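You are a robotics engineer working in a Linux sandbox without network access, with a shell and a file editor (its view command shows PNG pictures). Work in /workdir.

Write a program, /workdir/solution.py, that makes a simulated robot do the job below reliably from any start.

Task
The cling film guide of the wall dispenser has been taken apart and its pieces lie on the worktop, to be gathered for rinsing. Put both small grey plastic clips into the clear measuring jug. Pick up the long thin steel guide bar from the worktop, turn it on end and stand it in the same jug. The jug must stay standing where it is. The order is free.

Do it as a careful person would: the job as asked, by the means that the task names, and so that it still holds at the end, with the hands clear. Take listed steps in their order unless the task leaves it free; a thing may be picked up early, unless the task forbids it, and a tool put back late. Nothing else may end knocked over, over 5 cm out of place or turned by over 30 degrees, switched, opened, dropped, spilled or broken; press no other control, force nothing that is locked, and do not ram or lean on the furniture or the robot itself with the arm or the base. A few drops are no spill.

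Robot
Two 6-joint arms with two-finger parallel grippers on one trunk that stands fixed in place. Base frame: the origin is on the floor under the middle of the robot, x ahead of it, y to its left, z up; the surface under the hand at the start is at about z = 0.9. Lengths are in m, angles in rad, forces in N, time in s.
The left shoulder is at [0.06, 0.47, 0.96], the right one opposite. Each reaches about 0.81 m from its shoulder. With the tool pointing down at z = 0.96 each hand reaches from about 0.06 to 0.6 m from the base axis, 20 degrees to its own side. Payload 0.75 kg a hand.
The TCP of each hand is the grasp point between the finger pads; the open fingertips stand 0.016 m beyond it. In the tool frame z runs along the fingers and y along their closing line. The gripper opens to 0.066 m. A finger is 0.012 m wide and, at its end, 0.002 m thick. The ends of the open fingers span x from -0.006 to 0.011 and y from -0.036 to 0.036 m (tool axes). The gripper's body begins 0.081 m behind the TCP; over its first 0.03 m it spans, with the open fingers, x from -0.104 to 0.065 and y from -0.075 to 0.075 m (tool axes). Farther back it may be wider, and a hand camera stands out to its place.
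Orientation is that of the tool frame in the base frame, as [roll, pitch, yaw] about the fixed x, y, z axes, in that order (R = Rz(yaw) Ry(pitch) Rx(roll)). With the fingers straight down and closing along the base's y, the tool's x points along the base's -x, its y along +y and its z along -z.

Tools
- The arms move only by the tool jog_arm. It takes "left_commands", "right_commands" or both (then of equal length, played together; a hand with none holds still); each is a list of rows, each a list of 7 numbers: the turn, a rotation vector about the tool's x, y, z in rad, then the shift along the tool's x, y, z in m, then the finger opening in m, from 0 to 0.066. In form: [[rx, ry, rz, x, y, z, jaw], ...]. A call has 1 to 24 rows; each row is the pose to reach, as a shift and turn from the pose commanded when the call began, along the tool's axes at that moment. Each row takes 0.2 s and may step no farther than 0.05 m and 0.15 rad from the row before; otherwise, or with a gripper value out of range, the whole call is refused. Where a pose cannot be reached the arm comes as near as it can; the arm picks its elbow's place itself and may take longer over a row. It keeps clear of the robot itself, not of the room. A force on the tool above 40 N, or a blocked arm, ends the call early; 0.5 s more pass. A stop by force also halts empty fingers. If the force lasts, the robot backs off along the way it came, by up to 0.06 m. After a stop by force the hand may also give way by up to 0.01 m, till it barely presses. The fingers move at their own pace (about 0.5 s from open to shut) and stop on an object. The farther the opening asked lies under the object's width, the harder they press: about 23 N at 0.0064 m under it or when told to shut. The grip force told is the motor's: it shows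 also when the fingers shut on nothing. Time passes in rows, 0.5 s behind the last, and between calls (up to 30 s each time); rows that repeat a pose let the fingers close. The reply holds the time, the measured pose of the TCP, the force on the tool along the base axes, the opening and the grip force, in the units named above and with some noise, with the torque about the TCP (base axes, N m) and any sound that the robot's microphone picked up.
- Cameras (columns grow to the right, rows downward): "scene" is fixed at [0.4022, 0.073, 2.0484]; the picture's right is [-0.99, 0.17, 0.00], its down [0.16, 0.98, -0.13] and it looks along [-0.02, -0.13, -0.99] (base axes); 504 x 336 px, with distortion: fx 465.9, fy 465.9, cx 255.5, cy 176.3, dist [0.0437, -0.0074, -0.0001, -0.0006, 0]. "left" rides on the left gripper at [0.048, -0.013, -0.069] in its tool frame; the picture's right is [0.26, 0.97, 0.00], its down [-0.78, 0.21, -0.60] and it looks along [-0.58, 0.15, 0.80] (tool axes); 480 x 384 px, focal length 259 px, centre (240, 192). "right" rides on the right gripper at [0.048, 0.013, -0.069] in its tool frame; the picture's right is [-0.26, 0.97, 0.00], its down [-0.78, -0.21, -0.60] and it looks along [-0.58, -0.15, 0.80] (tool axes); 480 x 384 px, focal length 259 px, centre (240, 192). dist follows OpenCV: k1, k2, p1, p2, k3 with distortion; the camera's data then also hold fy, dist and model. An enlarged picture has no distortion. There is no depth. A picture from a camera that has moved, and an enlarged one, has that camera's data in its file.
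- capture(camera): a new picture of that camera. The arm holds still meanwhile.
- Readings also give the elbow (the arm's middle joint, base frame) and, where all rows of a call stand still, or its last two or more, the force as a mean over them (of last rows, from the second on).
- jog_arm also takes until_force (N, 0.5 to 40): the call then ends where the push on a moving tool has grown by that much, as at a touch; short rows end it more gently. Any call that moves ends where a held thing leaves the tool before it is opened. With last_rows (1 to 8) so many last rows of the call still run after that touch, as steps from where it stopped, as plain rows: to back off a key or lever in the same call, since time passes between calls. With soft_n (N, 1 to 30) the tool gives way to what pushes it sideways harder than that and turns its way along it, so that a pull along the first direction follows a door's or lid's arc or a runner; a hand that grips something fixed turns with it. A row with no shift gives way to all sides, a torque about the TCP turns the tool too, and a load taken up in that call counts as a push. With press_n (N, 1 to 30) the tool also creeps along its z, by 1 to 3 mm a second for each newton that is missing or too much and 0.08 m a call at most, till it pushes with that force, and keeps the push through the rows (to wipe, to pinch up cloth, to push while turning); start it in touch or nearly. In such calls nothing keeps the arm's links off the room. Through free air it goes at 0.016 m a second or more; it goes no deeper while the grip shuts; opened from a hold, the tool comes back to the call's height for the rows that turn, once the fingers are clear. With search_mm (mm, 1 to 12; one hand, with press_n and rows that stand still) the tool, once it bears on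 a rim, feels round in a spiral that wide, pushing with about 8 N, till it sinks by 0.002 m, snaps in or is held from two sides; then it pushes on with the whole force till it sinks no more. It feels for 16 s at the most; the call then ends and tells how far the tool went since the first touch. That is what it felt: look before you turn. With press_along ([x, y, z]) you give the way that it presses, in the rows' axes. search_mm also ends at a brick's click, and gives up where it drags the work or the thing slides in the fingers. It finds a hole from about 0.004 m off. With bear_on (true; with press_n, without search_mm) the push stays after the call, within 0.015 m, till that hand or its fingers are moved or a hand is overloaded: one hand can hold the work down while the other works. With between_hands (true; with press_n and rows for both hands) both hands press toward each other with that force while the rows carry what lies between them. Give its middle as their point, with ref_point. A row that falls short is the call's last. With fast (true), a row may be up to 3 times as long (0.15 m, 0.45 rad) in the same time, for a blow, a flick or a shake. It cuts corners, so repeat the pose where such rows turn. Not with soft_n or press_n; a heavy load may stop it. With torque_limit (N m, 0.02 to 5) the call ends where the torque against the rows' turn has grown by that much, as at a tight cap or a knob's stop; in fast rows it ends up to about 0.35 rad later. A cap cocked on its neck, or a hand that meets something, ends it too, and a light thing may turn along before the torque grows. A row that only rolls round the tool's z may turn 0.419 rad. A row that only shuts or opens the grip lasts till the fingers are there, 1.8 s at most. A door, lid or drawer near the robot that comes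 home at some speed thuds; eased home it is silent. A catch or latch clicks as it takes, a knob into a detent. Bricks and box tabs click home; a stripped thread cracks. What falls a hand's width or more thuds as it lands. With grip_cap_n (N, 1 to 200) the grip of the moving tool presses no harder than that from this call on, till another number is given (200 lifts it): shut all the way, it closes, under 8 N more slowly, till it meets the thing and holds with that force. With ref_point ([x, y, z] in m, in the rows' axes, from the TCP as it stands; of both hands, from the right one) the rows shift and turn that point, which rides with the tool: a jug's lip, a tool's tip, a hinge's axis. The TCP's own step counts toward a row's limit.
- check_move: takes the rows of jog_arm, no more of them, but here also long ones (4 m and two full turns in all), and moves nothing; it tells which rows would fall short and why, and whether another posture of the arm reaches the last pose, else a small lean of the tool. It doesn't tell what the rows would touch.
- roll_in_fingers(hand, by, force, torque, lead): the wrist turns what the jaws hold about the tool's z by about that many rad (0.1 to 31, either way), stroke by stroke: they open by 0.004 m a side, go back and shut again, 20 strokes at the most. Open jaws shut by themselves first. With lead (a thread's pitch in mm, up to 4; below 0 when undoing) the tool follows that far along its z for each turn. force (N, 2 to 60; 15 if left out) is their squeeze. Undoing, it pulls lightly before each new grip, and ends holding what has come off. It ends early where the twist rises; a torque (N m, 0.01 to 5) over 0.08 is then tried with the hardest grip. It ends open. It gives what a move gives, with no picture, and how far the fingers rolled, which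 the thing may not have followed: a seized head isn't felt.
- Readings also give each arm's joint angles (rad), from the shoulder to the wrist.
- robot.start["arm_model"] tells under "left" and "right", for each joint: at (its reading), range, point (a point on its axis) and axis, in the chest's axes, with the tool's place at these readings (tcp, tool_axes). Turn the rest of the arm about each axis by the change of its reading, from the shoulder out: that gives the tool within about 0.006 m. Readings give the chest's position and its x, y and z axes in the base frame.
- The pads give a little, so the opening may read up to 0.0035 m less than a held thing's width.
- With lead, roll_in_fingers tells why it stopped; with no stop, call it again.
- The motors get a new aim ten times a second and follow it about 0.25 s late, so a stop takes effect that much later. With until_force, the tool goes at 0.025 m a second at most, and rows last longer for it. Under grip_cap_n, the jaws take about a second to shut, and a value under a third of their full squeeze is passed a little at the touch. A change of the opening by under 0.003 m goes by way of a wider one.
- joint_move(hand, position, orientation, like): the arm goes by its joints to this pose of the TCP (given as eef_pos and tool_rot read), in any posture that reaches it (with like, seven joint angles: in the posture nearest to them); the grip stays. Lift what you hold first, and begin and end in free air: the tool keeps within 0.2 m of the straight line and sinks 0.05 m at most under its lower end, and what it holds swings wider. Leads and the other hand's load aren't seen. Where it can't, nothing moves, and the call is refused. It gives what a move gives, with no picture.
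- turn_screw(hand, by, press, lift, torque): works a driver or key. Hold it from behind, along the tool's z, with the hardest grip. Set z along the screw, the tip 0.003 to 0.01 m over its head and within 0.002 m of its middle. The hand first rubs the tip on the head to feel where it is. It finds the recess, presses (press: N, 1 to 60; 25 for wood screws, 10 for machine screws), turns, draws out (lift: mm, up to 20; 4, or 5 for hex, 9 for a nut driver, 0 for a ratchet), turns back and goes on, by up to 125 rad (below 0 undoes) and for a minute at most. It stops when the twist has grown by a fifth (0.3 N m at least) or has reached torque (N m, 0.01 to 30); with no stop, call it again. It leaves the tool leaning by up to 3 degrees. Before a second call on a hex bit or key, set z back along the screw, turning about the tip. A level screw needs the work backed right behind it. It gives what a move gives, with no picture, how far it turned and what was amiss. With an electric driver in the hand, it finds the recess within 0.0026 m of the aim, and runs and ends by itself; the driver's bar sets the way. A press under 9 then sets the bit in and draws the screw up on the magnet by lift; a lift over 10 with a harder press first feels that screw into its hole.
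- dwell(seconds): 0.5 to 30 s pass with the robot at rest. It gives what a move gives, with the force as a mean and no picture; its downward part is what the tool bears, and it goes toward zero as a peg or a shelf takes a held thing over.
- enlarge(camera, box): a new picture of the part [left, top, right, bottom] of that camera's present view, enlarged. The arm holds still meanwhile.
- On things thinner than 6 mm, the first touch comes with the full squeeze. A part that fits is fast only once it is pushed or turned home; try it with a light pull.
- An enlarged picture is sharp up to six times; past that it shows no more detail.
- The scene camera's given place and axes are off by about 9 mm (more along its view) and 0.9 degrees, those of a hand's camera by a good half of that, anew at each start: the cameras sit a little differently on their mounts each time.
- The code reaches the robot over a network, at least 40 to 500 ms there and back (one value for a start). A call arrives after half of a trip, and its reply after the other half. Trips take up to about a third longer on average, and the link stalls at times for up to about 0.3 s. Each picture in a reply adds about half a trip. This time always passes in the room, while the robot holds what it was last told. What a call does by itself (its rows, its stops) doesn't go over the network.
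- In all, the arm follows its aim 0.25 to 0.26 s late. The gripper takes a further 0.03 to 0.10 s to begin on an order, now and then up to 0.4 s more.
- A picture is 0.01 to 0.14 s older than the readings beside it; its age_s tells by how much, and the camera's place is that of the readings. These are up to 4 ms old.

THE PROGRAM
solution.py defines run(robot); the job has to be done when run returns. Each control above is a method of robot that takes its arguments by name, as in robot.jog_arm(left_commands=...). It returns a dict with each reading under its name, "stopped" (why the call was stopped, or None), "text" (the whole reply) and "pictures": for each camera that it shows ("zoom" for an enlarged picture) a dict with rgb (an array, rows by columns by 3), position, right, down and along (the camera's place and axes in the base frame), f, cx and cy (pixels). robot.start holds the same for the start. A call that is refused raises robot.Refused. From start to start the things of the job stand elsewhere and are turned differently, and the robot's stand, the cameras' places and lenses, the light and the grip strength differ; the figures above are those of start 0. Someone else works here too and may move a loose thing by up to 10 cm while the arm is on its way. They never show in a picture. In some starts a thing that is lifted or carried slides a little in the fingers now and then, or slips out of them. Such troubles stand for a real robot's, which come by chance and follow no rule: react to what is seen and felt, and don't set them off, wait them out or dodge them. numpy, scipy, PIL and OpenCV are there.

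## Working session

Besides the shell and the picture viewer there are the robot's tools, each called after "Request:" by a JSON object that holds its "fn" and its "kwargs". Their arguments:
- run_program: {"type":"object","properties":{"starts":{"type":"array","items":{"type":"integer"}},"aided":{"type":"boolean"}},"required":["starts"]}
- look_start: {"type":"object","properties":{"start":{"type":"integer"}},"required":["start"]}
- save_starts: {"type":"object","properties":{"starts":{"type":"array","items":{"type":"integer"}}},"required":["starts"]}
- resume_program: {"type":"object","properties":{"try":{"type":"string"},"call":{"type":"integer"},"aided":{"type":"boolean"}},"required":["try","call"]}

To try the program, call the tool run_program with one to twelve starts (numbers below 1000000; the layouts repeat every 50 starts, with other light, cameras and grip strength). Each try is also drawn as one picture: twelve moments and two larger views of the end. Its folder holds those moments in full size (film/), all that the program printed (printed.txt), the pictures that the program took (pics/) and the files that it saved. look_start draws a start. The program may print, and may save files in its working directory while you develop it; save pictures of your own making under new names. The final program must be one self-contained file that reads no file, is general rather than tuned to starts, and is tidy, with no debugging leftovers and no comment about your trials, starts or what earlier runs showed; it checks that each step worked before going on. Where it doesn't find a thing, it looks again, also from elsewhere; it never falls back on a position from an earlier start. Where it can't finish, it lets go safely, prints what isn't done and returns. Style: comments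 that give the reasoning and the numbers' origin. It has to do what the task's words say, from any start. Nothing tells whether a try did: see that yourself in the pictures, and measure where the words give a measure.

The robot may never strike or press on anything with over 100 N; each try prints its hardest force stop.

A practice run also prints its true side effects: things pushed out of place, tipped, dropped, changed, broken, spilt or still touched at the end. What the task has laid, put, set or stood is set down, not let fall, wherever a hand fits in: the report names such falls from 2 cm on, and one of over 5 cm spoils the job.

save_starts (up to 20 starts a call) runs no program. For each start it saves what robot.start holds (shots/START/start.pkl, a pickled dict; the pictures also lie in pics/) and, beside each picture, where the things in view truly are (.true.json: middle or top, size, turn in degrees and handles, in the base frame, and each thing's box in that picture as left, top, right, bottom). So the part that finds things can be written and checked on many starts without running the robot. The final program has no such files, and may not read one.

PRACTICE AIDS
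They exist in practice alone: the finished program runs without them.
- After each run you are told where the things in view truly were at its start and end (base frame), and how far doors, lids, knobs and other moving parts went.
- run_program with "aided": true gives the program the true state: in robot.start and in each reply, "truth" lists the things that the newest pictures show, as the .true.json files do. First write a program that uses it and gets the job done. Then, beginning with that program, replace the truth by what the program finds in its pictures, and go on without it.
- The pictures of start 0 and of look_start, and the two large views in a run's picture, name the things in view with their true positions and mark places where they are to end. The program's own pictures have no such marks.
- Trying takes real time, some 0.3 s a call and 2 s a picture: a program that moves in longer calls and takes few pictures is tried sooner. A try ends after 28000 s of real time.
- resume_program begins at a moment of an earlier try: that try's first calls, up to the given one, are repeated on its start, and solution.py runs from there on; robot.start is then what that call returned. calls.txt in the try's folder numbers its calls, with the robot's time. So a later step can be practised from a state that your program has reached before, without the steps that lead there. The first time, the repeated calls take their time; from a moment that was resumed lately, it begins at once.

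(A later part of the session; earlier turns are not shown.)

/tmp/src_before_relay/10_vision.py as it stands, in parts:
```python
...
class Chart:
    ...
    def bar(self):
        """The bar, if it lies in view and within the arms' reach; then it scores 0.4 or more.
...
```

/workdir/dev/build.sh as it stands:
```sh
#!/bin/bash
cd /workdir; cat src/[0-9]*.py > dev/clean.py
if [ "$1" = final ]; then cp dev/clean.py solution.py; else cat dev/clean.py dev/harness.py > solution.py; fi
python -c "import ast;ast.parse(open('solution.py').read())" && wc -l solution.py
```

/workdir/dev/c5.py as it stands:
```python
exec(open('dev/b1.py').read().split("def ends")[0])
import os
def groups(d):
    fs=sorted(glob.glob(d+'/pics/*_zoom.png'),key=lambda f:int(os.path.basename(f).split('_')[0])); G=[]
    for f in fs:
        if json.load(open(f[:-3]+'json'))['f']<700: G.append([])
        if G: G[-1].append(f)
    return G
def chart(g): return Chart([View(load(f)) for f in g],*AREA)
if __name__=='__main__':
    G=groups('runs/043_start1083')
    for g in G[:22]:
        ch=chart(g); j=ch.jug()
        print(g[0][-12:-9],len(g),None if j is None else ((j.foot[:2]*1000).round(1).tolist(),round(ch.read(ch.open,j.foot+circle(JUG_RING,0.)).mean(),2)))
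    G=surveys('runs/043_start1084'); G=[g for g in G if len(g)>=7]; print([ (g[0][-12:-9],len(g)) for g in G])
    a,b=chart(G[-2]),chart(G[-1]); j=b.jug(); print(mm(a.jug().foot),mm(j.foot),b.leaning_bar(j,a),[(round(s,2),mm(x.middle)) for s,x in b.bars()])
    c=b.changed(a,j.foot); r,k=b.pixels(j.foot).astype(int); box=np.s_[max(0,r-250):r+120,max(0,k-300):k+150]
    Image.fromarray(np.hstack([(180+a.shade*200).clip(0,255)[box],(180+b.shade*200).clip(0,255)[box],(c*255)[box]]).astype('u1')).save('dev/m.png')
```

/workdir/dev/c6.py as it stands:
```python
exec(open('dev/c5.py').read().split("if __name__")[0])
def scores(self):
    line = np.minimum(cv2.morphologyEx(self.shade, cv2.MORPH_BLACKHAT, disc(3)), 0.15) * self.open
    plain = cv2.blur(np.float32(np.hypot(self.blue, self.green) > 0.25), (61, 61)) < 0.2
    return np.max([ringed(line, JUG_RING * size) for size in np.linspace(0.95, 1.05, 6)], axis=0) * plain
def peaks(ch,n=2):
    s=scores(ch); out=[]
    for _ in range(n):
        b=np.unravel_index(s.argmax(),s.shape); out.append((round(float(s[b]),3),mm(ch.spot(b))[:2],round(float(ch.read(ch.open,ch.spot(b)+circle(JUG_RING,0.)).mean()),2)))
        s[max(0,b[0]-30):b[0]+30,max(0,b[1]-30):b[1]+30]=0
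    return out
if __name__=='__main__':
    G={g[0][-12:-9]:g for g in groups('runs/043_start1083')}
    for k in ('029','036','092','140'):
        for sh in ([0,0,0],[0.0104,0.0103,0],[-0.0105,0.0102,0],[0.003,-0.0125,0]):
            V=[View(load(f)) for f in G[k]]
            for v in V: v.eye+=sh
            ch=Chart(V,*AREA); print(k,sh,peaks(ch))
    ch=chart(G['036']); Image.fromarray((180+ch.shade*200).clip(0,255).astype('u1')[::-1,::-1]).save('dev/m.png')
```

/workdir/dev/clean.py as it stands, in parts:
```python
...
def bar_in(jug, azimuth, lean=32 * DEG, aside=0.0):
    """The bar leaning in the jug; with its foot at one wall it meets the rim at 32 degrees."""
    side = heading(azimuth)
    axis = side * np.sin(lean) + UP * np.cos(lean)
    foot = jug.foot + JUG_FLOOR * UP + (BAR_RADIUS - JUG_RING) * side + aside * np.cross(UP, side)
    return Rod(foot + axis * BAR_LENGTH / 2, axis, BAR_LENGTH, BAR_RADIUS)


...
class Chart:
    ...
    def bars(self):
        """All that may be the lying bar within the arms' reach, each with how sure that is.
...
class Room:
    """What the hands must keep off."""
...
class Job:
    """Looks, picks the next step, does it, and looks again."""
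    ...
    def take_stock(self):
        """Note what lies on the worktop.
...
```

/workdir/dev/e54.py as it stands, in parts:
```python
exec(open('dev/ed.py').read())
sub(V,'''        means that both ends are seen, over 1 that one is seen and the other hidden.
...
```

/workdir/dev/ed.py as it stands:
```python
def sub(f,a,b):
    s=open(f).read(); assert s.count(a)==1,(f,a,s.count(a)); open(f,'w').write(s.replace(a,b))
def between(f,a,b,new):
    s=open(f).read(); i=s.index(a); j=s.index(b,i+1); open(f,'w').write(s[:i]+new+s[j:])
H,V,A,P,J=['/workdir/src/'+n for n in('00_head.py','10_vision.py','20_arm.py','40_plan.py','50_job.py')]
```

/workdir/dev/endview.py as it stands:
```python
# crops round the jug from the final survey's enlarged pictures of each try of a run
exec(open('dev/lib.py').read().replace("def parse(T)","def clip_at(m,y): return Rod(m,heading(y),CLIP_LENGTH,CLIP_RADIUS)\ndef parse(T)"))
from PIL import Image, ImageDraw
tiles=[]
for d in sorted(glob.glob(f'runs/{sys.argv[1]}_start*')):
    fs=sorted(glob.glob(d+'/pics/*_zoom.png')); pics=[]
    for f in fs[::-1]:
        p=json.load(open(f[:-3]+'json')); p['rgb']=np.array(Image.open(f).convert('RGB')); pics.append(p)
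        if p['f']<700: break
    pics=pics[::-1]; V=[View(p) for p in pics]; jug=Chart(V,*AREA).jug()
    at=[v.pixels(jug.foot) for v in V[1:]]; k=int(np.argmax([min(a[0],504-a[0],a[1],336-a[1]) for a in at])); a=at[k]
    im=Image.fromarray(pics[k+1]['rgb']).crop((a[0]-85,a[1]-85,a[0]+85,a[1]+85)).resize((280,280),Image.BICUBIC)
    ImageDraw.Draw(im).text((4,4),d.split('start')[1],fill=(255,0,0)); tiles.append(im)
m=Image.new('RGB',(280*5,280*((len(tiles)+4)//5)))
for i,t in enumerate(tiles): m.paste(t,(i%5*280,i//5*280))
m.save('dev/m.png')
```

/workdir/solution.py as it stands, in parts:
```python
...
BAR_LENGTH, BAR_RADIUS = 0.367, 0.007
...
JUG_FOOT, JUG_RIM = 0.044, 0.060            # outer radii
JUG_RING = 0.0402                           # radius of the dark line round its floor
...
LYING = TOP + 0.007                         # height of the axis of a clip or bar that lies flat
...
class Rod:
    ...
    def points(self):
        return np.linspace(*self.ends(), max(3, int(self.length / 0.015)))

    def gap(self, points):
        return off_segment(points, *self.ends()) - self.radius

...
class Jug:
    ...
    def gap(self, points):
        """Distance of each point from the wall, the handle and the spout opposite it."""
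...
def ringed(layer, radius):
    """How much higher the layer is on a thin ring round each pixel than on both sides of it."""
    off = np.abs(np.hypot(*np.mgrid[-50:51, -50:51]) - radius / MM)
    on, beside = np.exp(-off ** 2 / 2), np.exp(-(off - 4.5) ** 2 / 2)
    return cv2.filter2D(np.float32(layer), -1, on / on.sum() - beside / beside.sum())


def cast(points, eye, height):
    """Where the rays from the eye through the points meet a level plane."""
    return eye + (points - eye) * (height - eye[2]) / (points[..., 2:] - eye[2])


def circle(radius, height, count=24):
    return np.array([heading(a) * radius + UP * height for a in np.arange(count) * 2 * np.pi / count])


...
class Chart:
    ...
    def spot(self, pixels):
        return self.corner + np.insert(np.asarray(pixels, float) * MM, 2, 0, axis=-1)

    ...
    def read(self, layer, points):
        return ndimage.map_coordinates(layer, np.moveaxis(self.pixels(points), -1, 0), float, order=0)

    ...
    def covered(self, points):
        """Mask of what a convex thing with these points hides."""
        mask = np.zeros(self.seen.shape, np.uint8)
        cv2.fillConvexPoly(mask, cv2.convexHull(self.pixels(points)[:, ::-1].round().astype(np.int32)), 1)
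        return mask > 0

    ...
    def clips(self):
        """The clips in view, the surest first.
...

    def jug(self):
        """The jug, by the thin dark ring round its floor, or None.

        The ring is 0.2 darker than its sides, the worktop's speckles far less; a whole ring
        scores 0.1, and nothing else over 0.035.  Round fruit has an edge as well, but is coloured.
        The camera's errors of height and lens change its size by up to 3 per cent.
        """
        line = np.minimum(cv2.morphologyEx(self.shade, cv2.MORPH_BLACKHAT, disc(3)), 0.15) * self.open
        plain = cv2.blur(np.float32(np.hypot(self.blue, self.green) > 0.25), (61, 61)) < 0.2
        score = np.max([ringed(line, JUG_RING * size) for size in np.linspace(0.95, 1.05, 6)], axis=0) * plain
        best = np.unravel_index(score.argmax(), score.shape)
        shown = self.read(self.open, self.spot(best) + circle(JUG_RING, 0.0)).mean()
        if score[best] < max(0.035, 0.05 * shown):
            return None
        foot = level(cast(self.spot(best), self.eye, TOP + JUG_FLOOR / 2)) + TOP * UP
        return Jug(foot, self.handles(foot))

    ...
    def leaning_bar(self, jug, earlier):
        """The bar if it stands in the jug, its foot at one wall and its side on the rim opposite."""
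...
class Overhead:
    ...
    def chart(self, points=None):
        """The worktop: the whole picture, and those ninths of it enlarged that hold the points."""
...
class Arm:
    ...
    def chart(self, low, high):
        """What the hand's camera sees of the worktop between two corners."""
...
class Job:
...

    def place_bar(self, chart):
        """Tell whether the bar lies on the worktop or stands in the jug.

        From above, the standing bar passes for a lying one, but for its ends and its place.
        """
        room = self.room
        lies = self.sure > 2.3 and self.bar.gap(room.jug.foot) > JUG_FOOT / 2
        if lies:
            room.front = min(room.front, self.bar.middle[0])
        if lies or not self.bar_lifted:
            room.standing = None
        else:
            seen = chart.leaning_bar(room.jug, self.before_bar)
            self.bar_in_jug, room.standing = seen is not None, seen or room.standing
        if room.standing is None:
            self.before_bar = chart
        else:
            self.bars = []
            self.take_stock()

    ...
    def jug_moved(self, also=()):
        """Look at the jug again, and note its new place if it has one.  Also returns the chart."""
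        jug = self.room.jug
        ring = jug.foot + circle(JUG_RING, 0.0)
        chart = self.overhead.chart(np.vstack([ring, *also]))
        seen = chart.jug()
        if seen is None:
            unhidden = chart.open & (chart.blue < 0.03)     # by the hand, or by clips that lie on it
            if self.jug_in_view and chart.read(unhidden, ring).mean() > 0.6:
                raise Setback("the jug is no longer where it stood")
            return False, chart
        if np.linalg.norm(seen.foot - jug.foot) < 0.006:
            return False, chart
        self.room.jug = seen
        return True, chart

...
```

View /workdir/dev/m.png

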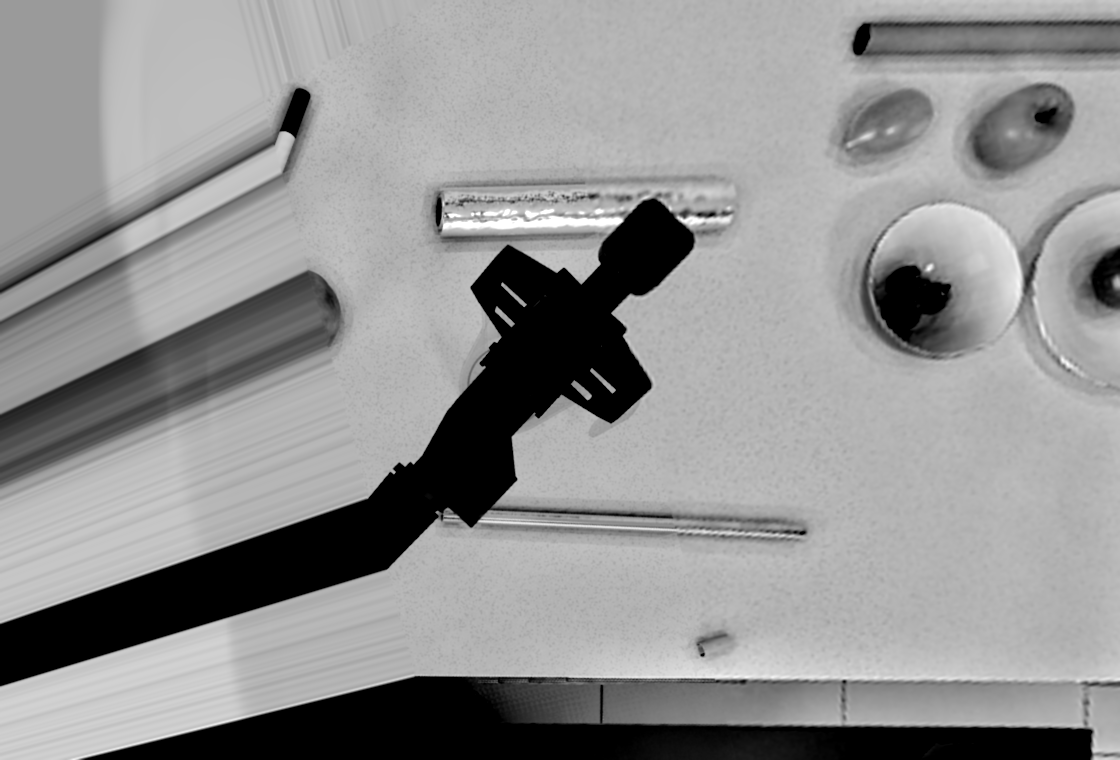

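```bash
cd /workdir && grep -n "ringed\|\.jug()" solution.py && python - <<'E'
exec(open('dev/ed.py').read())
sub(V,"""    return cv2.filter2D(np.float32(layer), -1, on / on.sum() - beside / beside.sum())
""","""    return cv2.filter2D(np.float32(layer), -1, on / on.sum() - beside / beside.sum(), borderType=cv2.BORDER_CONSTANT)
""")
sub(V,'''    def jug(self):
        """The jug, by the thin dark ring round its floor, or None.
''','''    def jug(self, earlier=None):
        """The jug, by the thin dark ring round its floor, or None; near its earlier place if given.
''')
sub(V,"""        best = np.unravel_index(score.argmax(), score.shape)
        shown = self.read(self.open, self.spot(best) + circle(JUG_RING, 0.0)).mean()
""","""        if earlier is not None:             # by the task, things are moved by 0.1 m at the most
            score *= self.covered(earlier.foot + circle(0.12, 0.0))
        best = np.unravel_index(score.argmax(), score.shape)
        shown = self.read(self.open, self.spot(best) + circle(JUG_RING, 0.0)).mean()
""")
sub(J,"        seen = chart.jug()\n","        seen = chart.jug(jug)\n")
between(J,"    def place_bar(self, chart):","        if room.standing is None:\n            self.before_bar = chart",'''    def place_bar(self, chart):
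        """Tell whether the bar lies on the worktop or stands in the jug.

        From above, the standing bar passes for a lying one, but for its ends and its place: a
        lying bar can't cross the jug's floor, nor be in just the pixels of the one stood there.
        """
        room = self.room
        leaning = chart.leaning_bar(room.jug, self.before_bar) if self.bar_lifted else None
        lies = self.sure > 2.3 and self.bar.gap(room.jug.foot) > JUG_FOOT - BAR_RADIUS
        if lies and leaning is not None and room.standing is not None:
            lies = self.bar.gap(cast(leaning.points(), chart.eye, LYING)).mean() > 0.04
        if lies:
            room.front, room.standing = min(room.front, self.bar.middle[0]), None
        else:
            self.bar_in_jug, room.standing = leaning is not None, leaning or room.standing
''')
E
dev/build.sh final; awk 'length>118' solution.py; sed -n '/def place_bar/,/def count_clips/p' solution.py; grep -n "standing" solution.py | grep -v '"' 
```

```text
198:def ringed(layer, radius):
378:        score = np.max([ringed(line, JUG_RING * size) for size in np.linspace(0.95, 1.05, 6)], axis=0) * plain
1168:        room.eye, room.clutter, room.jug = chart.eye, chart.clutter(), chart.jug()
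1269:                self.room.jug = self.room.jug or chart.jug()
1312:        seen = chart.jug()
1618 solution.py
    def place_bar(self, chart):
        """Tell whether the bar lies on the worktop or stands in the jug.

        From above, the standing bar passes for a lying one, but for its ends and its place: a
        lying bar can't cross the jug's floor, nor be in just the pixels of the one stood there.
        """
        room = self.room
        leaning = chart.leaning_bar(room.jug, self.before_bar) if self.bar_lifted else None
        lies = self.sure > 2.3 and self.bar.gap(room.jug.foot) > JUG_FOOT - BAR_RADIUS
        if lies and leaning is not None and room.standing is not None:
            lies = self.bar.gap(cast(leaning.points(), chart.eye, LYING)).mean() > 0.04
        if lies:
            room.front, room.standing = min(room.front, self.bar.middle[0]), None
        else:
            self.bar_in_jug, room.standing = leaning is not None, leaning or room.standing
        if room.standing is None:
            self.before_bar = chart
        else:
            self.bars = []
            self.take_stock()

    def count_clips(self, chart):
5:standing bar would be in the hand's way.  The scene is looked at afresh before every step, so a
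816:        self.standing = None                # the bar, once it leans in the jug
825:        if self.standing is not None:       # it may have rolled along the rim
826:            gap = min(gap, self.standing.gap(points).min() - 0.01)
1134:        self.bar_in_jug = False             # seen standing there
1185:        From above, the standing bar passes for a lying one, but for its ends and its place: a
1191:        if lies and leaning is not None and room.standing is not None:
1194:            room.front, room.standing = min(room.front, self.bar.middle[0]), None
1196:            self.bar_in_jug, room.standing = leaning is not None, leaning or room.standing
1197:        if room.standing is None:
1222:        if self.aligned or known is self.bar or self.room.standing is not None:
1273:                if self.sure < 1 and self.room.standing is None:
1337:        if self.room.standing is None:
1528:            room.standing, arm.load = bar_in(room.jug, stance[0]), None
```

```bash
cd /workdir && cat > dev/c7.py <<'E'
exec(open('dev/c6.py').read().split("if __name__")[0])
from multiprocessing import Pool
def one(d):
    G=groups(d); S=[g for g in G if len(g)>=7]
    a,b=chart(S[-2]),chart(S[-1]); jug=b.jug(); out=[]
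    job=Job.__new__(Job); job.room=Room(); job.room.jug=jug; job.clips=[]; job.bars=b.bars(); job.lookalikes=[]; job.tried=[]; job.bar_lifted=True
    job.before_bar=a; job.bar_in_jug=False; job.room.standing=bar_in(jug,0.0); job.take_stock(); sure=job.sure
    gap=job.bar.gap(jug.foot) if job.bar else np.nan
    job.place_bar(b)
    if not job.bar_in_jug or sure>2: out.append(f'standing {job.bar_in_jug} sure {sure:.2f} gap {gap:.3f}')
    worst=0; none=0; n=0
    for g in G:
        if len(g)>=7: continue
        ch=chart(g); j=ch.jug(jug); n+=1
        s=scores(ch)*ch.covered(jug.foot+circle(0.12,0.))*~ch.covered(jug.foot+circle(0.03,0.)); worst=max(worst,s.max())
        if j is None: none+=1
        elif np.linalg.norm(j.foot-jug.foot)>0.006: out.append(f'{g[0][-12:-9]} off {mm(j.foot-jug.foot)[:2]}')
    return d,out,worst,none,n
if __name__=='__main__':
    cv2.setNumThreads(1)
    ds=[d for r in sys.argv[1:] for d in sorted(glob.glob(f'runs/{r}_*'))]
    with Pool(2) as p: R=p.map(one,ds,1)
    for d,out,w,none,n in R:
        if out or w>0.027: print(d[5:],out,round(float(w),3))
    print(len(R),'tries; partial charts',sum(r[4] for r in R),'hidden',sum(r[3] for r in R),'worst false',max(r[2] for r in R))
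E
time timeout 570 python dev/c7.py 037 038 042 043
```

```text
Traceback (most recent call last):
  File "/workdir/dev/c7.py", line 1, in <module>
    exec(open('dev/c6.py').read().split("if __name__")[0])
    ~~~~^^^^^^^^^^^^^^^^^^^^^^^^^^^^^^^^^^^^^^^^^^^^^^^^^^
  File "<string>", line 1
    exec(open('dev/c5.py').read().split("
                                        ^
SyntaxError: unterminated string literal (detected at line 1)

real	0m0.045s
user	0m0.041s
sys	0m0.004s
```

```bash
cd /workdir && sed -i '1s/.*/exec(open("dev\/c6.py").read().rsplit("if __name__",1)[0])/' dev/c7.py && time timeout 570 python dev/c7.py 037 038 042 043
```

```text
038_start1066 ['030 off [-12, -5]', '039 off [-12, -5]', '048 off [-12, -5]'] 0.02
043_start1084 ['standing True sure 2.35 gap 0.025'] 0.02
40 tries; partial charts 423 hidden 21 worst false 0.026908537
real	4m52.477s
user	9m20.144s
sys	0m12.197s
```

```bash
cd /workdir && cp solution.py dev/final_v6.py && python - <<'E'
exec(open('dev/c5.py').read().split("if __name__")[0])
for g in groups('runs/043_start1081'):
    if len(g)>=7:
        ch=chart(g); b=max(ch.bars(),key=cost_of); print(g[0][-12:-9],'jug',mm(ch.jug().foot)[:2],'clips',[mm(c.middle)[:2] for c in ch.clips()],'bar',round(b[0],2),mm(b[1].middle)[:2])
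    else: print(g[0][-12:-9],'look at jug')
E
```

```text
001 jug [566, 64] clips [[326, -23], [263, 38]] bar 2.42 [402, 12]
020 jug [566, 64] clips [[326, -23], [263, 38]] bar 2.42 [402, 12]
029 jug [566, 64] clips [[263, 38], [326, -23]] bar 2.42 [402, 12]
054 look at jug
060 look at jug
069 look at jug
080 jug [566, 64] clips [[325, -23], [567, 75]] bar 2.42 [402, 12]
105 look at jug
112 look at jug
121 jug [566, 64] clips [[568, 75], [536, 47]] bar 2.42 [402, 12]
142 look at jug
150 look at jug
158 look at jug
162 look at jug
168 look at jug
189 jug [565, 65] clips [[535, 48]] bar 0.35 [560, 92]
```

Request:
{"fn": "run_program", "kwargs": {"starts": [1090,1091,1092,1093,1094,1095,1096,1097,1098,1099]}}

```text
start 1090: the program ran to its end; ended at 219 s after 152 calls; force stops 0; side effects: none; picture: runs/044_start1090/film.png
truly, at the start (base frame, m): film clip middle [0.396, 0.093, 0.907], turned -9.0 degrees; measuring jug middle [0.559, 0.01, 0.972], turned 41.0 degrees; film clip middle [0.263, -0.056, 0.907], turned 102.0 degrees; guide bar middle [0.36, 0.06, 0.907], turned -90.0 degrees; lid middle [0.59, 0.55, 0.959], turned -84.0 degrees; food box middle [0.59, 0.55, 0.93], turned -84.0 degrees; bread roll middle [0.59, 0.37, 0.923]; tomato middle [0.63, -0.46, 0.931], turned -90.0 degrees; side plate middle [0.62, -0.47, 0.91], turned -70.0 degrees; cherry tomato middle [0.61, -0.268, 0.922], turned -90.0 degrees; cherry tomato middle [0.594, -0.241, 0.922], turned -10.0 degrees; cereal bowl middle [0.61, -0.25, 0.934], turned -90.0 degrees
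truly, at the end (base frame, m): measuring jug middle [0.558, 0.01, 0.972], turned 42.0 degrees; film clip middle [0.542, -0.03, 0.912], turned -9.0 degrees; guide bar middle [0.494, 0.021, 1.058], turned -23.0 degrees; lid middle [0.59, 0.55, 0.959], turned -84.0 degrees; food box middle [0.59, 0.55, 0.93], turned -84.0 degrees; bread roll middle [0.59, 0.37, 0.923]; tomato middle [0.63, -0.46, 0.931], turned -90.0 degrees; side plate middle [0.62, -0.47, 0.91], turned -70.0 degrees; cherry tomato middle [0.61, -0.268, 0.922], turned -90.0 degrees
truly, parts that move: film clip's sprung half turns from -6 (shut) to 28 (open) degrees: -6 at the start, -6 to -6 on the way, -6 at the end; film clip's sprung half turns from -6 (shut) to 28 (open) degrees: -6 at the start, -6 to -6 on the way, -6 at the end; film clip's sprung half turns from -6 (shut) to 28 (open) degrees: -6.1 at the start, -6.1 to -6.1 on the way, -6.1 at the end; film clip's sprung half turns from -6 (shut) to 28 (open) degrees: -6.1 at the start, -6.1 to -6.1 on the way, -6.1 at the end; film clip's sprung half turns from -6 (shut) to 28 (open) degrees: -6.1 at the start, -6.1 to -6.1 on the way, -6.1 at the end; film clip's sprung half turns from -6 (shut) to 28 (open) degrees: -6.1 at the start, -6.1 to -6.1 on the way, -6.1 at the end; film clip's sprung half turns from -6 (shut) to 28 (open) degrees: -6.1 at the start, -6.1 to -6.1 on the way, -6.1 at the end; dispenser lid turns from 0 (shut) to 102 (open) degrees: 101.7 at the start, 101.7 to 101.7 on the way, 101.7 at the end
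done: both clips and the bar are in the jug

start 1091: the program ran to its end; ended at 192 s after 154 calls; force stops 0; side effects: none; picture: runs/044_start1091/film.png
truly, at the start (base frame, m): film clip middle [0.291, 0.113, 0.907], turned 140.0 degrees; measuring jug middle [0.517, 0.007, 0.972], turned -151.0 degrees; guide bar middle [0.36, 0.06, 0.907], turned -90.0 degrees; lid middle [0.59, 0.55, 0.959], turned -84.0 degrees; food box middle [0.59, 0.55, 0.93], turned -84.0 degrees; bread roll middle [0.59, 0.37, 0.923]; tomato middle [0.63, -0.46, 0.931], turned -90.0 degrees; side plate middle [0.62, -0.47, 0.91], turned -70.0 degrees; film clip's sprung half middle [0.246, -0.124, 0.908], turned to -6.0 degrees (shut -6.0, open 28.0); film clip's sprung half middle [0.297, 0.12, 0.908], turned to -6.0 degrees (shut -6.0, open 28.0); cherry tomato middle [0.61, -0.268, 0.922], turned -90.0 degrees; cherry tomato middle [0.594, -0.241, 0.922], turned -10.0 degrees; cereal bowl middle [0.61, -0.25, 0.934], turned -90.0 degrees
truly, at the end (base frame, m): film clip middle [0.529, 0.051, 0.91], turned 179.0 degrees; measuring jug middle [0.517, 0.007, 0.972], turned -151.0 degrees; guide bar middle [0.475, 0.029, 1.058], turned -19.0 degrees; lid middle [0.59, 0.55, 0.959], turned -84.0 degrees; food box middle [0.59, 0.55, 0.93], turned -84.0 degrees; bread roll middle [0.59, 0.37, 0.923]; tomato middle [0.63, -0.46, 0.931], turned -90.0 degrees; side plate middle [0.62, -0.47, 0.91], turned -70.0 degrees; cherry tomato middle [0.61, -0.268, 0.922], turned -90.0 degrees; cherry tomato middle [0.594, -0.241, 0.922], turned -10.0 degrees; cereal bowl middle [0.61, -0.25, 0.934], turned -90.0 degrees
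truly, parts that move: film clip's sprung half turns from -6 (shut) to 28 (open) degrees: -6 at the start, -6 to -6 on the way, -6 at the end; film clip's sprung half turns from -6 (shut) to 28 (open) degrees: -6 at the start, -6 to -6 on the way, -6 at the end; film clip's sprung half turns from -6 (shut) to 28 (open) degrees: -6.1 at the start, -6.1 to -6.1 on the way, -6.1 at the end; film clip's sprung half turns from -6 (shut) to 28 (open) degrees: -6.1 at the start, -6.1 to -6.1 on the way, -6.1 at the end; film clip's sprung half turns from -6 (shut) to 28 (open) degrees: -6.1 at the start, -6.1 to -6.1 on the way, -6.1 at the end; film clip's sprung half turns from -6 (shut) to 28 (open) degrees: -6.1 at the start, -6.1 to -6.1 on the way, -6.1 at the end; film clip's sprung half turns from -6 (shut) to 28 (open) degrees: -6.1 at the start, -6.1 to -6.1 on the way, -6.1 at the end; film clip's sprung half turns from -6 (shut) to 28 (open) degrees: -6.1 at the start, -6.1 to -6.1 on the way, -6.1 at the end
done: both clips and the bar are in the jug

start 1092: the program ran to its end; ended at 293 s after 201 calls; force stops 0; side effects: none; picture: runs/044_start1092/film.png
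truly, at the start (base frame, m): film clip middle [0.31, 0.179, 0.907], turned 99.0 degrees; measuring jug middle [0.601, 0.035, 0.972], turned 134.0 degrees; film clip middle [0.349, -0.001, 0.907], turned -88.0 degrees; guide bar middle [0.416, -0.029, 0.907], turned 88.0 degrees; film clip's sprung half middle [0.319, 0.18, 0.908], turned to -6.0 degrees (shut -6.0, open 28.0); lid middle [0.64, 0.45, 0.959], turned -84.0 degrees; food box middle [0.64, 0.45, 0.93], turned -84.0 degrees; cherry tomato middle [0.644, -0.341, 0.922], turned -10.0 degrees; cherry tomato middle [0.66, -0.368, 0.922], turned -90.0 degrees; cereal bowl middle [0.66, -0.35, 0.934], turned -90.0 degrees
truly, at the end (base frame, m): measuring jug middle [0.601, 0.035, 0.972], turned 134.0 degrees; guide bar middle [0.582, 0.075, 1.062], turned 118.0 degrees; lid middle [0.64, 0.45, 0.959], turned -84.0 degrees; food box middle [0.64, 0.45, 0.93], turned -84.0 degrees; cherry tomato middle [0.644, -0.341, 0.922], turned -10.0 degrees; cereal bowl middle [0.66, -0.35, 0.934], turned -90.0 degrees; cherry tomato middle [0.66, -0.368, 0.922], turned -90.0 degrees; tomato middle [0.68, -0.56, 0.931], turned -90.0 degrees
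truly, parts that move: film clip's sprung half turns from -6 (shut) to 28 (open) degrees: -6 at the start, -6 to -6 on the way, -6 at the end; film clip's sprung half turns from -6 (shut) to 28 (open) degrees: -6 at the start, -6.1 to -6 on the way, -6.1 at the end; film clip's sprung half turns from -6 (shut) to 28 (open) degrees: -6 at the start, -6 to -6 on the way, -6 at the end; top right kitchen unit drawer slides from 0 (shut) to 575 (open) mm: 0 at the start, 0 to 0 on the way, 0 at the end; top left kitchen unit drawer slides from 0 (shut) to 575 (open) mm: 0 at the start, 0 to 0 on the way, 0 at the end; film clip's sprung half turns from -6 (shut) to 28 (open) degrees: -6.1 at the start, -6.1 to -6.1 on the way, -6.1 at the end; film clip's sprung half turns from -6 (shut) to 28 (open) degrees: -6.1 at the start, -6.1 to -6.1 on the way, -6.1 at the end; film clip's sprung half turns from -6 (shut) to 28 (open) degrees: -6.1 at the start, -6.1 to -6.1 on the way, -6.1 at the end
setback: the thing lies just out of the right arm's reach
setback: the hand and the scene camera disagree about a clip's place
done: both clips and the bar are in the jug

start 1093: the program ran to its end; ended at 220 s after 199 calls; force stops 0; side effects: none; picture: runs/044_start1093/film.png
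truly, at the start (base frame, m): film clip middle [0.268, 0.157, 0.907], turned -51.0 degrees; measuring jug middle [0.49, -0.018, 0.972], turned -174.0 degrees; film clip middle [0.323, -0.024, 0.907], turned -156.0 degrees; guide bar middle [0.37, 0.009, 0.907], turned 89.0 degrees; lid middle [0.59, 0.45, 0.959], turned -84.0 degrees; food box middle [0.59, 0.45, 0.93], turned -84.0 degrees; cherry tomato middle [0.594, -0.341, 0.922], turned -10.0 degrees; cherry tomato middle [0.61, -0.368, 0.922], turned -90.0 degrees; cereal bowl middle [0.61, -0.35, 0.934], turned -90.0 degrees; film clip's sprung half middle [0.261, 0.151, 0.908], turned to -6.0 degrees (shut -6.0, open 28.0); tomato middle [0.63, -0.56, 0.931], turned -90.0 degrees; side plate middle [0.62, -0.57, 0.91], turned -70.0 degrees; bread roll middle [0.59, 0.27, 0.923]; cherry tomato middle [0.626, -0.341, 0.922], turned -50.0 degrees; top left kitchen unit drawer middle [0.521, 0.445, 0.777], slid to 0.0 (shut 0.0, open 0.575)
truly, at the end (base frame, m): measuring jug middle [0.49, -0.017, 0.972], turned -174.0 degrees; guide bar middle [0.478, 0.035, 1.058], turned 121.0 degrees; lid middle [0.59, 0.45, 0.959], turned -84.0 degrees; food box middle [0.59, 0.45, 0.93], turned -84.0 degrees; cherry tomato middle [0.594, -0.341, 0.922], turned -10.0 degrees; cherry tomato middle [0.61, -0.368, 0.922], turned -90.0 degrees; cereal bowl middle [0.61, -0.35, 0.934], turned -90.0 degrees; tomato middle [0.63, -0.56, 0.931], turned -90.0 degrees; side plate middle [0.62, -0.57, 0.91], turned -70.0 degrees; cherry tomato middle [0.626, -0.341, 0.922], turned -50.0 degrees; bread roll middle [0.59, 0.27, 0.923]; top left kitchen unit drawer middle [0.521, 0.445, 0.777], slid to 0.0 (shut 0.0, open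 0.575)
truly, parts that move: film clip's sprung half turns from -6 (shut) to 28 (open) degrees: -6 at the start, -6 to -6 on the way, -6 at the end; top left kitchen unit drawer slides from 0 (shut) to 575 (open) mm: 0 at the start, 0 to 0 on the way, 0 at the end; film clip's sprung half turns from -6 (shut) to 28 (open) degrees: -6 at the start, -6 to -6 on the way, -6 at the end; film clip's sprung half turns from -6 (shut) to 28 (open) degrees: -6 at the start, -6 to -6 on the way, -6 at the end; film clip's sprung half turns from -6 (shut) to 28 (open) degrees: -6 at the start, -6 to -6 on the way, -6 at the end; top right kitchen unit drawer slides from 0 (shut) to 575 (open) mm: 0 at the start, 0 to 0 on the way, 0 at the end; second left kitchen unit drawer slides from 0 (shut) to 575 (open) mm: 0 at the start, 0 to 0 on the way, 0 at the end; film clip's sprung half turns from -6 (shut) to 28 (open) degrees: -6.1 at the start, -6.1 to -6.1 on the way, -6.1 at the end
setback: the left hand does not find the thing where it lay
setback: the hand and the scene camera disagree about a clip's place
done: both clips and the bar are in the jug

start 1094: the program ran to its end; ended at 323 s after 226 calls; force stops 0; side effects: none; picture: runs/044_start1094/film.png
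truly, at the start (base frame, m): film clip middle [0.354, 0.126, 0.907], turned 138.0 degrees; measuring jug middle [0.597, -0.148, 0.972], turned -155.0 degrees; film clip middle [0.291, -0.081, 0.907], turned -68.0 degrees; guide bar middle [0.431, -0.091, 0.907], turned 102.0 degrees; lid middle [0.64, 0.4, 0.959], turned -84.0 degrees; food box middle [0.64, 0.4, 0.93], turned -84.0 degrees; cherry tomato middle [0.644, -0.391, 0.922], turned -10.0 degrees; film clip's sprung half middle [0.361, 0.133, 0.908], turned to -6.0 degrees (shut -6.0, open 28.0); cereal bowl middle [0.66, -0.4, 0.934], turned -90.0 degrees; cherry tomato middle [0.66, -0.418, 0.922], turned -90.0 degrees
truly, at the end (base frame, m): film clip middle [0.632, -0.128, 0.911], turned -140.0 degrees; measuring jug middle [0.597, -0.148, 0.972], turned -155.0 degrees; film clip middle [0.59, -0.133, 0.915], turned 88.0 degrees; guide bar middle [0.555, -0.155, 1.059], turned 6.0 degrees; lid middle [0.64, 0.4, 0.959], turned -84.0 degrees; cherry tomato middle [0.644, -0.391, 0.922], turned -10.0 degrees; cereal bowl middle [0.66, -0.4, 0.934], turned -90.0 degrees; cherry tomato middle [0.66, -0.418, 0.922], turned -90.0 degrees
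truly, parts that move: film clip's sprung half turns from -6 (shut) to 28 (open) degrees: -6 at the start, -6 to -6 on the way, -6 at the end; film clip's sprung half turns from -6 (shut) to 28 (open) degrees: -6 at the start, -6 to -6 on the way, -6 at the end; film clip's sprung half turns from -6 (shut) to 28 (open) degrees: -6 at the start, -6 to -6 on the way, -6 at the end; top right kitchen unit drawer slides from 0 (shut) to 575 (open) mm: 0 at the start, 0 to 0 on the way, 0 at the end; film clip's sprung half turns from -6 (shut) to 28 (open) degrees: -6.1 at the start, -6.1 to -6.1 on the way, -6.1 at the end; film clip's sprung half turns from -6 (shut) to 28 (open) degrees: -6.1 at the start, -6.1 to -6.1 on the way, -6.1 at the end; film clip's sprung half turns from -6 (shut) to 28 (open) degrees: -6.1 at the start, -6.1 to -6.1 on the way, -6.1 at the end; film clip's sprung half turns from -6 (shut) to 28 (open) degrees: -6.1 at the start, -6.1 to -6.1 on the way, -6.1 at the end
setback: the hand and the scene camera disagree about a clip's place
setback: the right hand closed on nothing
done: both clips and the bar are in the jug

start 1095: the program ran to its end; ended at 266 s after 157 calls; force stops 0; side effects: none; picture: runs/044_start1095/film.png
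truly, at the start (base frame, m): film clip middle [0.296, -0.082, 0.907], turned -29.0 degrees; measuring jug middle [0.515, -0.016, 0.972], turned 17.0 degrees; film clip middle [0.268, -0.195, 0.907], turned -91.0 degrees; guide bar middle [0.36, -0.04, 0.907], turned -90.0 degrees; lid middle [0.59, 0.45, 0.959], turned -84.0 degrees; food box middle [0.59, 0.45, 0.93], turned -84.0 degrees; film clip's sprung half middle [0.259, -0.195, 0.908], turned to -6.0 degrees (shut -6.0, open 28.0); cherry tomato middle [0.594, -0.341, 0.922], turned -10.0 degrees; cherry tomato middle [0.61, -0.368, 0.922], turned -90.0 degrees; cereal bowl middle [0.61, -0.35, 0.934], turned -90.0 degrees; tomato middle [0.63, -0.56, 0.931], turned -90.0 degrees; side plate middle [0.62, -0.57, 0.91], turned -70.0 degrees; bread roll middle [0.59, 0.27, 0.923]; cherry tomato middle [0.626, -0.341, 0.922], turned -50.0 degrees
truly, at the end (base frame, m): film clip middle [0.497, -0.012, 0.911], turned -74.0 degrees; measuring jug middle [0.515, -0.016, 0.972], turned 17.0 degrees; film clip middle [0.472, -0.037, 0.912], turned -37.0 degrees; guide bar middle [0.439, -0.04, 1.053], turned -155.0 degrees; lid middle [0.59, 0.45, 0.959], turned -84.0 degrees; food box middle [0.59, 0.45, 0.93], turned -84.0 degrees; cherry tomato middle [0.594, -0.341, 0.922], turned -10.0 degrees; cherry tomato middle [0.61, -0.368, 0.922], turned -90.0 degrees; cereal bowl middle [0.61, -0.35, 0.934], turned -90.0 degrees; tomato middle [0.63, -0.56, 0.931], turned -90.0 degrees; side plate middle [0.62, -0.57, 0.91], turned -70.0 degrees; bread roll middle [0.59, 0.27, 0.923]; cherry tomato middle [0.626, -0.341, 0.922], turned -50.0 degrees
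truly, parts that move: film clip's sprung half turns from -6 (shut) to 28 (open) degrees: -6 at the start, -6 to -6 on the way, -6 at the end; film clip's sprung half turns from -6 (shut) to 28 (open) degrees: -6 at the start, -6 to -6 on the way, -6 at the end; film clip's sprung half turns from -6 (shut) to 28 (open) degrees: -6 at the start, -6 to -6 on the way, -6 at the end; film clip's sprung half turns from -6 (shut) to 28 (open) degrees: -6 at the start, -6 to -6 on the way, -6 at the end; film clip's sprung half turns from -6 (shut) to 28 (open) degrees: -6.1 at the start, -6.1 to -6.1 on the way, -6.1 at the end; film clip's sprung half turns from -6 (shut) to 28 (open) degrees: -6.1 at the start, -6.1 to -6.1 on the way, -6.1 at the end; film clip's sprung half turns from -6 (shut) to 28 (open) degrees: -6.1 at the start, -6.1 to -6.1 on the way, -6.1 at the end; film clip's sprung half turns from -6 (shut) to 28 (open) degrees: -6.1 at the start, -6.1 to -6.1 on the way, -6.1 at the end
setback: the right hand does not find the thing where it lay
done: both clips and the bar are in the jug

start 1096: the program ran to its end; ended at 236 s after 176 calls; force stops 0; side effects: none; picture: runs/044_start1096/film.png
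truly, at the start (base frame, m): film clip middle [0.287, -0.04, 0.907], turned -43.0 degrees; measuring jug middle [0.609, -0.201, 0.972], turned -143.0 degrees; film clip middle [0.289, -0.246, 0.907], turned -93.0 degrees; guide bar middle [0.453, -0.114, 0.907], turned 85.0 degrees; film clip's sprung half middle [0.279, -0.246, 0.908], turned to -6.0 degrees (shut -6.0, open 28.0); lid middle [0.64, 0.4, 0.959], turned -84.0 degrees; food box middle [0.64, 0.4, 0.93], turned -84.0 degrees; film clip's sprung half middle [0.28, -0.047, 0.908], turned to -6.0 degrees (shut -6.0, open 28.0)
truly, at the end (base frame, m): measuring jug middle [0.61, -0.201, 0.972], turned -143.0 degrees; guide bar middle [0.565, -0.195, 1.059], turned 4.0 degrees; lid middle [0.64, 0.4, 0.959], turned -84.0 degrees; food box middle [0.64, 0.4, 0.93], turned -84.0 degrees; cherry tomato middle [0.644, -0.391, 0.922], turned -10.0 degrees; cereal bowl middle [0.66, -0.4, 0.934], turned -90.0 degrees; cherry tomato middle [0.66, -0.419, 0.922], turned -90.0 degrees
truly, parts that move: film clip's sprung half turns from -6 (shut) to 28 (open) degrees: -6 at the start, -6 to -6 on the way, -6 at the end; film clip's sprung half turns from -6 (shut) to 28 (open) degrees: -6 at the start, -6 to -6 on the way, -6 at the end; film clip's sprung half turns from -6 (shut) to 28 (open) degrees: -6 at the start, -6.1 to -6 on the way, -6 at the end; top right kitchen unit drawer slides from 0 (shut) to 575 (open) mm: 0 at the start, 0 to 0 on the way, 0 at the end; second right kitchen unit drawer slides from 0 (shut) to 575 (open) mm: 0 at the start, 0 to 0 on the way, 0 at the end; film clip's sprung half turns from -6 (shut) to 28 (open) degrees: -6.1 at the start, -6.1 to -6.1 on the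 way, -6.1 at the end; film clip's sprung half turns from -6 (shut) to 28 (open) degrees: -6.1 at the start, -6.1 to -6.1 on the way, -6.1 at the end; film clip's sprung half turns from -6 (shut) to 28 (open) degrees: -6.1 at the start, -6.1 to -6.1 on the way, -6.1 at the end
setback: the hand and the scene camera disagree about a clip's place
done: both clips and the bar are in the jug

start 1097: the program ran to its end; ended at 271 s after 199 calls; force stops 0; side effects: none; picture: runs/044_start1097/film.png
truly, at the start (base frame, m): film clip middle [0.461, 0.116, 0.907], turned -2.0 degrees; measuring jug middle [0.601, 0.089, 0.972], turned 169.0 degrees; film clip middle [0.311, -0.248, 0.907], turned 22.0 degrees; guide bar middle [0.397, -0.087, 0.907], turned -87.0 degrees; film clip's sprung half middle [0.314, -0.257, 0.908], turned to -6.0 degrees (shut -6.0, open 28.0); lid middle [0.64, 0.45, 0.959], turned -84.0 degrees; food box middle [0.64, 0.45, 0.93], turned -84.0 degrees; cherry tomato middle [0.644, -0.341, 0.922], turned -10.0 degrees; cereal bowl middle [0.66, -0.35, 0.934], turned -90.0 degrees; cherry tomato middle [0.66, -0.368, 0.922], turned -90.0 degrees
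truly, at the end (base frame, m): measuring jug middle [0.601, 0.089, 0.972], turned 169.0 degrees; film clip middle [0.607, 0.111, 0.91], turned 90.0 degrees; guide bar middle [0.56, 0.098, 1.058], turned -15.0 degrees; cherry tomato middle [0.644, -0.341, 0.922], turned -10.0 degrees; cherry tomato middle [0.66, -0.368, 0.922], turned -90.0 degrees; cereal bowl middle [0.66, -0.35, 0.934], turned -90.0 degrees
truly, parts that move: film clip's sprung half turns from -6 (shut) to 28 (open) degrees: -6 at the start, -6.1 to -6 on the way, -6.1 at the end; film clip's sprung half turns from -6 (shut) to 28 (open) degrees: -6 at the start, -6 to -6 on the way, -6 at the end; film clip's sprung half turns from -6 (shut) to 28 (open) degrees: -6 at the start, -6 to -6 on the way, -6 at the end; top left kitchen unit drawer slides from 0 (shut) to 575 (open) mm: 0 at the start, 0 to 0 on the way, 0 at the end; lunch box catch turns from 0 (shut) to 90 (open) degrees: 0 at the start, 0 to 0 on the way, 0 at the end; film clip's sprung half turns from -6 (shut) to 28 (open) degrees: -6.1 at the start, -6.1 to -6.1 on the way, -6.1 at the end; film clip's sprung half turns from -6 (shut) to 28 (open) degrees: -6.1 at the start, -6.1 to -6.1 on the way, -6.1 at the end; film clip's sprung half turns from -6 (shut) to 28 (open) degrees: -6.1 at the start, -6.1 to -6.1 on the way, -6.1 at the end
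done: both clips and the bar are in the jug

start 1098: the program ran to its end; ended at 267 s after 160 calls; force stops 0; side effects: none; picture: runs/044_start1098/film.png
truly, at the start (base frame, m): film clip middle [0.461, 0.001, 0.907], turned -1.0 degrees; measuring jug middle [0.551, -0.092, 0.972], turned -178.0 degrees; film clip middle [0.366, -0.15, 0.907], turned 35.0 degrees; guide bar middle [0.411, -0.079, 0.907], turned -87.0 degrees; lid middle [0.64, 0.45, 0.959], turned -84.0 degrees; film clip's sprung half middle [0.372, -0.158, 0.908], turned to -6.0 degrees (shut -6.0, open 28.0); food box middle [0.64, 0.45, 0.93], turned -84.0 degrees; cherry tomato middle [0.644, -0.341, 0.922], turned -10.0 degrees; cherry tomato middle [0.66, -0.368, 0.922], turned -90.0 degrees; cereal bowl middle [0.66, -0.35, 0.934], turned -90.0 degrees
truly, at the end (base frame, m): measuring jug middle [0.552, -0.093, 0.972], turned 180.0 degrees; film clip middle [0.581, -0.072, 0.912], turned -147.0 degrees; guide bar middle [0.513, -0.114, 1.059], turned -166.0 degrees; lid middle [0.64, 0.45, 0.959], turned -84.0 degrees; food box middle [0.64, 0.45, 0.93], turned -84.0 degrees; cherry tomato middle [0.644, -0.341, 0.922], turned -10.0 degrees; cherry tomato middle [0.66, -0.368, 0.922], turned -90.0 degrees; cereal bowl middle [0.66, -0.35, 0.934], turned -90.0 degrees; tomato middle [0.68, -0.56, 0.931], turned -90.0 degrees
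truly, parts that move: film clip's sprung half turns from -6 (shut) to 28 (open) degrees: -6 at the start, -6 to -6 on the way, -6 at the end; film clip's sprung half turns from -6 (shut) to 28 (open) degrees: -6 at the start, -6 to -6 on the way, -6 at the end; film clip's sprung half turns from -6 (shut) to 28 (open) degrees: -6 at the start, -6 to -6 on the way, -6 at the end; film clip's sprung half turns from -6 (shut) to 28 (open) degrees: -6.1 at the start, -6.1 to -6.1 on the way, -6.1 at the end; film clip's sprung half turns from -6 (shut) to 28 (open) degrees: -6.1 at the start, -6.1 to -6.1 on the way, -6.1 at the end; film clip's sprung half turns from -6 (shut) to 28 (open) degrees: -6.1 at the start, -6.1 to -6.1 on the way, -6.1 at the end; film clip's sprung half turns from -6 (shut) to 28 (open) degrees: -6.1 at the start, -6.1 to -6.1 on the way, -6.1 at the end; film clip's sprung half turns from -6 (shut) to 28 (open) degrees: -6.1 at the start, -6.1 to -6.1 on the way, -6.1 at the end
setback: the thing under the right hand has been turned
done: both clips and the bar are in the jug

start 1099: the program ran to its end; ended at 197 s after 147 calls; force stops 0; side effects: none; picture: runs/044_start1099/film.png
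truly, at the start (base frame, m): film clip middle [0.339, 0.132, 0.907], turned -47.0 degrees; measuring jug middle [0.602, -0.07, 0.972], turned -55.0 degrees; film clip middle [0.334, -0.031, 0.907], turned 91.0 degrees; guide bar middle [0.42, -0.049, 0.907], turned -79.0 degrees; lid middle [0.64, 0.4, 0.959], turned -84.0 degrees; food box middle [0.64, 0.4, 0.93], turned -84.0 degrees; cherry tomato middle [0.644, -0.391, 0.922], turned -10.0 degrees; film clip's sprung half middle [0.332, 0.125, 0.908], turned to -6.0 degrees (shut -6.0, open 28.0); cereal bowl middle [0.66, -0.4, 0.934], turned -90.0 degrees; cherry tomato middle [0.66, -0.418, 0.922], turned -90.0 degrees
truly, at the end (base frame, m): film clip middle [0.608, -0.064, 0.912], turned -175.0 degrees; measuring jug middle [0.601, -0.07, 0.972], turned -55.0 degrees; film clip middle [0.602, -0.028, 0.91], turned -162.0 degrees; guide bar middle [0.538, -0.074, 1.058], turned -164.0 degrees; lid middle [0.64, 0.4, 0.959], turned -84.0 degrees; cherry tomato middle [0.644, -0.391, 0.922], turned -10.0 degrees; food box middle [0.64, 0.4, 0.93], turned -84.0 degrees; cereal bowl middle [0.66, -0.4, 0.934], turned -90.0 degrees; cherry tomato middle [0.66, -0.418, 0.922], turned -90.0 degrees
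truly, parts that move: film clip's sprung half turns from -6 (shut) to 28 (open) degrees: -6 at the start, -6 to -6 on the way, -6 at the end; film clip's sprung half turns from -6 (shut) to 28 (open) degrees: -6 at the start, -6 to -6 on the way, -6 at the end; film clip's sprung half turns from -6 (shut) to 28 (open) degrees: -6 at the start, -6.1 to -6 on the way, -6.1 at the end; top right kitchen unit drawer slides from 0 (shut) to 575 (open) mm: 0 at the start, 0 to 0 on the way, 0 at the end; film clip's sprung half turns from -6 (shut) to 28 (open) degrees: -6.1 at the start, -6.1 to -6.1 on the way, -6.1 at the end; film clip's sprung half turns from -6 (shut) to 28 (open) degrees: -6.1 at the start, -6.1 to -6.1 on the way, -6.1 at the end; film clip's sprung half turns from -6 (shut) to 28 (open) degrees: -6.1 at the start, -6.1 to -6.1 on the way, -6.1 at the end; film clip's sprung half turns from -6 (shut) to 28 (open) degrees: -6.1 at the start, -6.1 to -6.1 on the way, -6.1 at the end
done: both clips and the bar are in the jug
```

```bash
cd /workdir && python dev/endview.py 044
```

```text
(no output)
```

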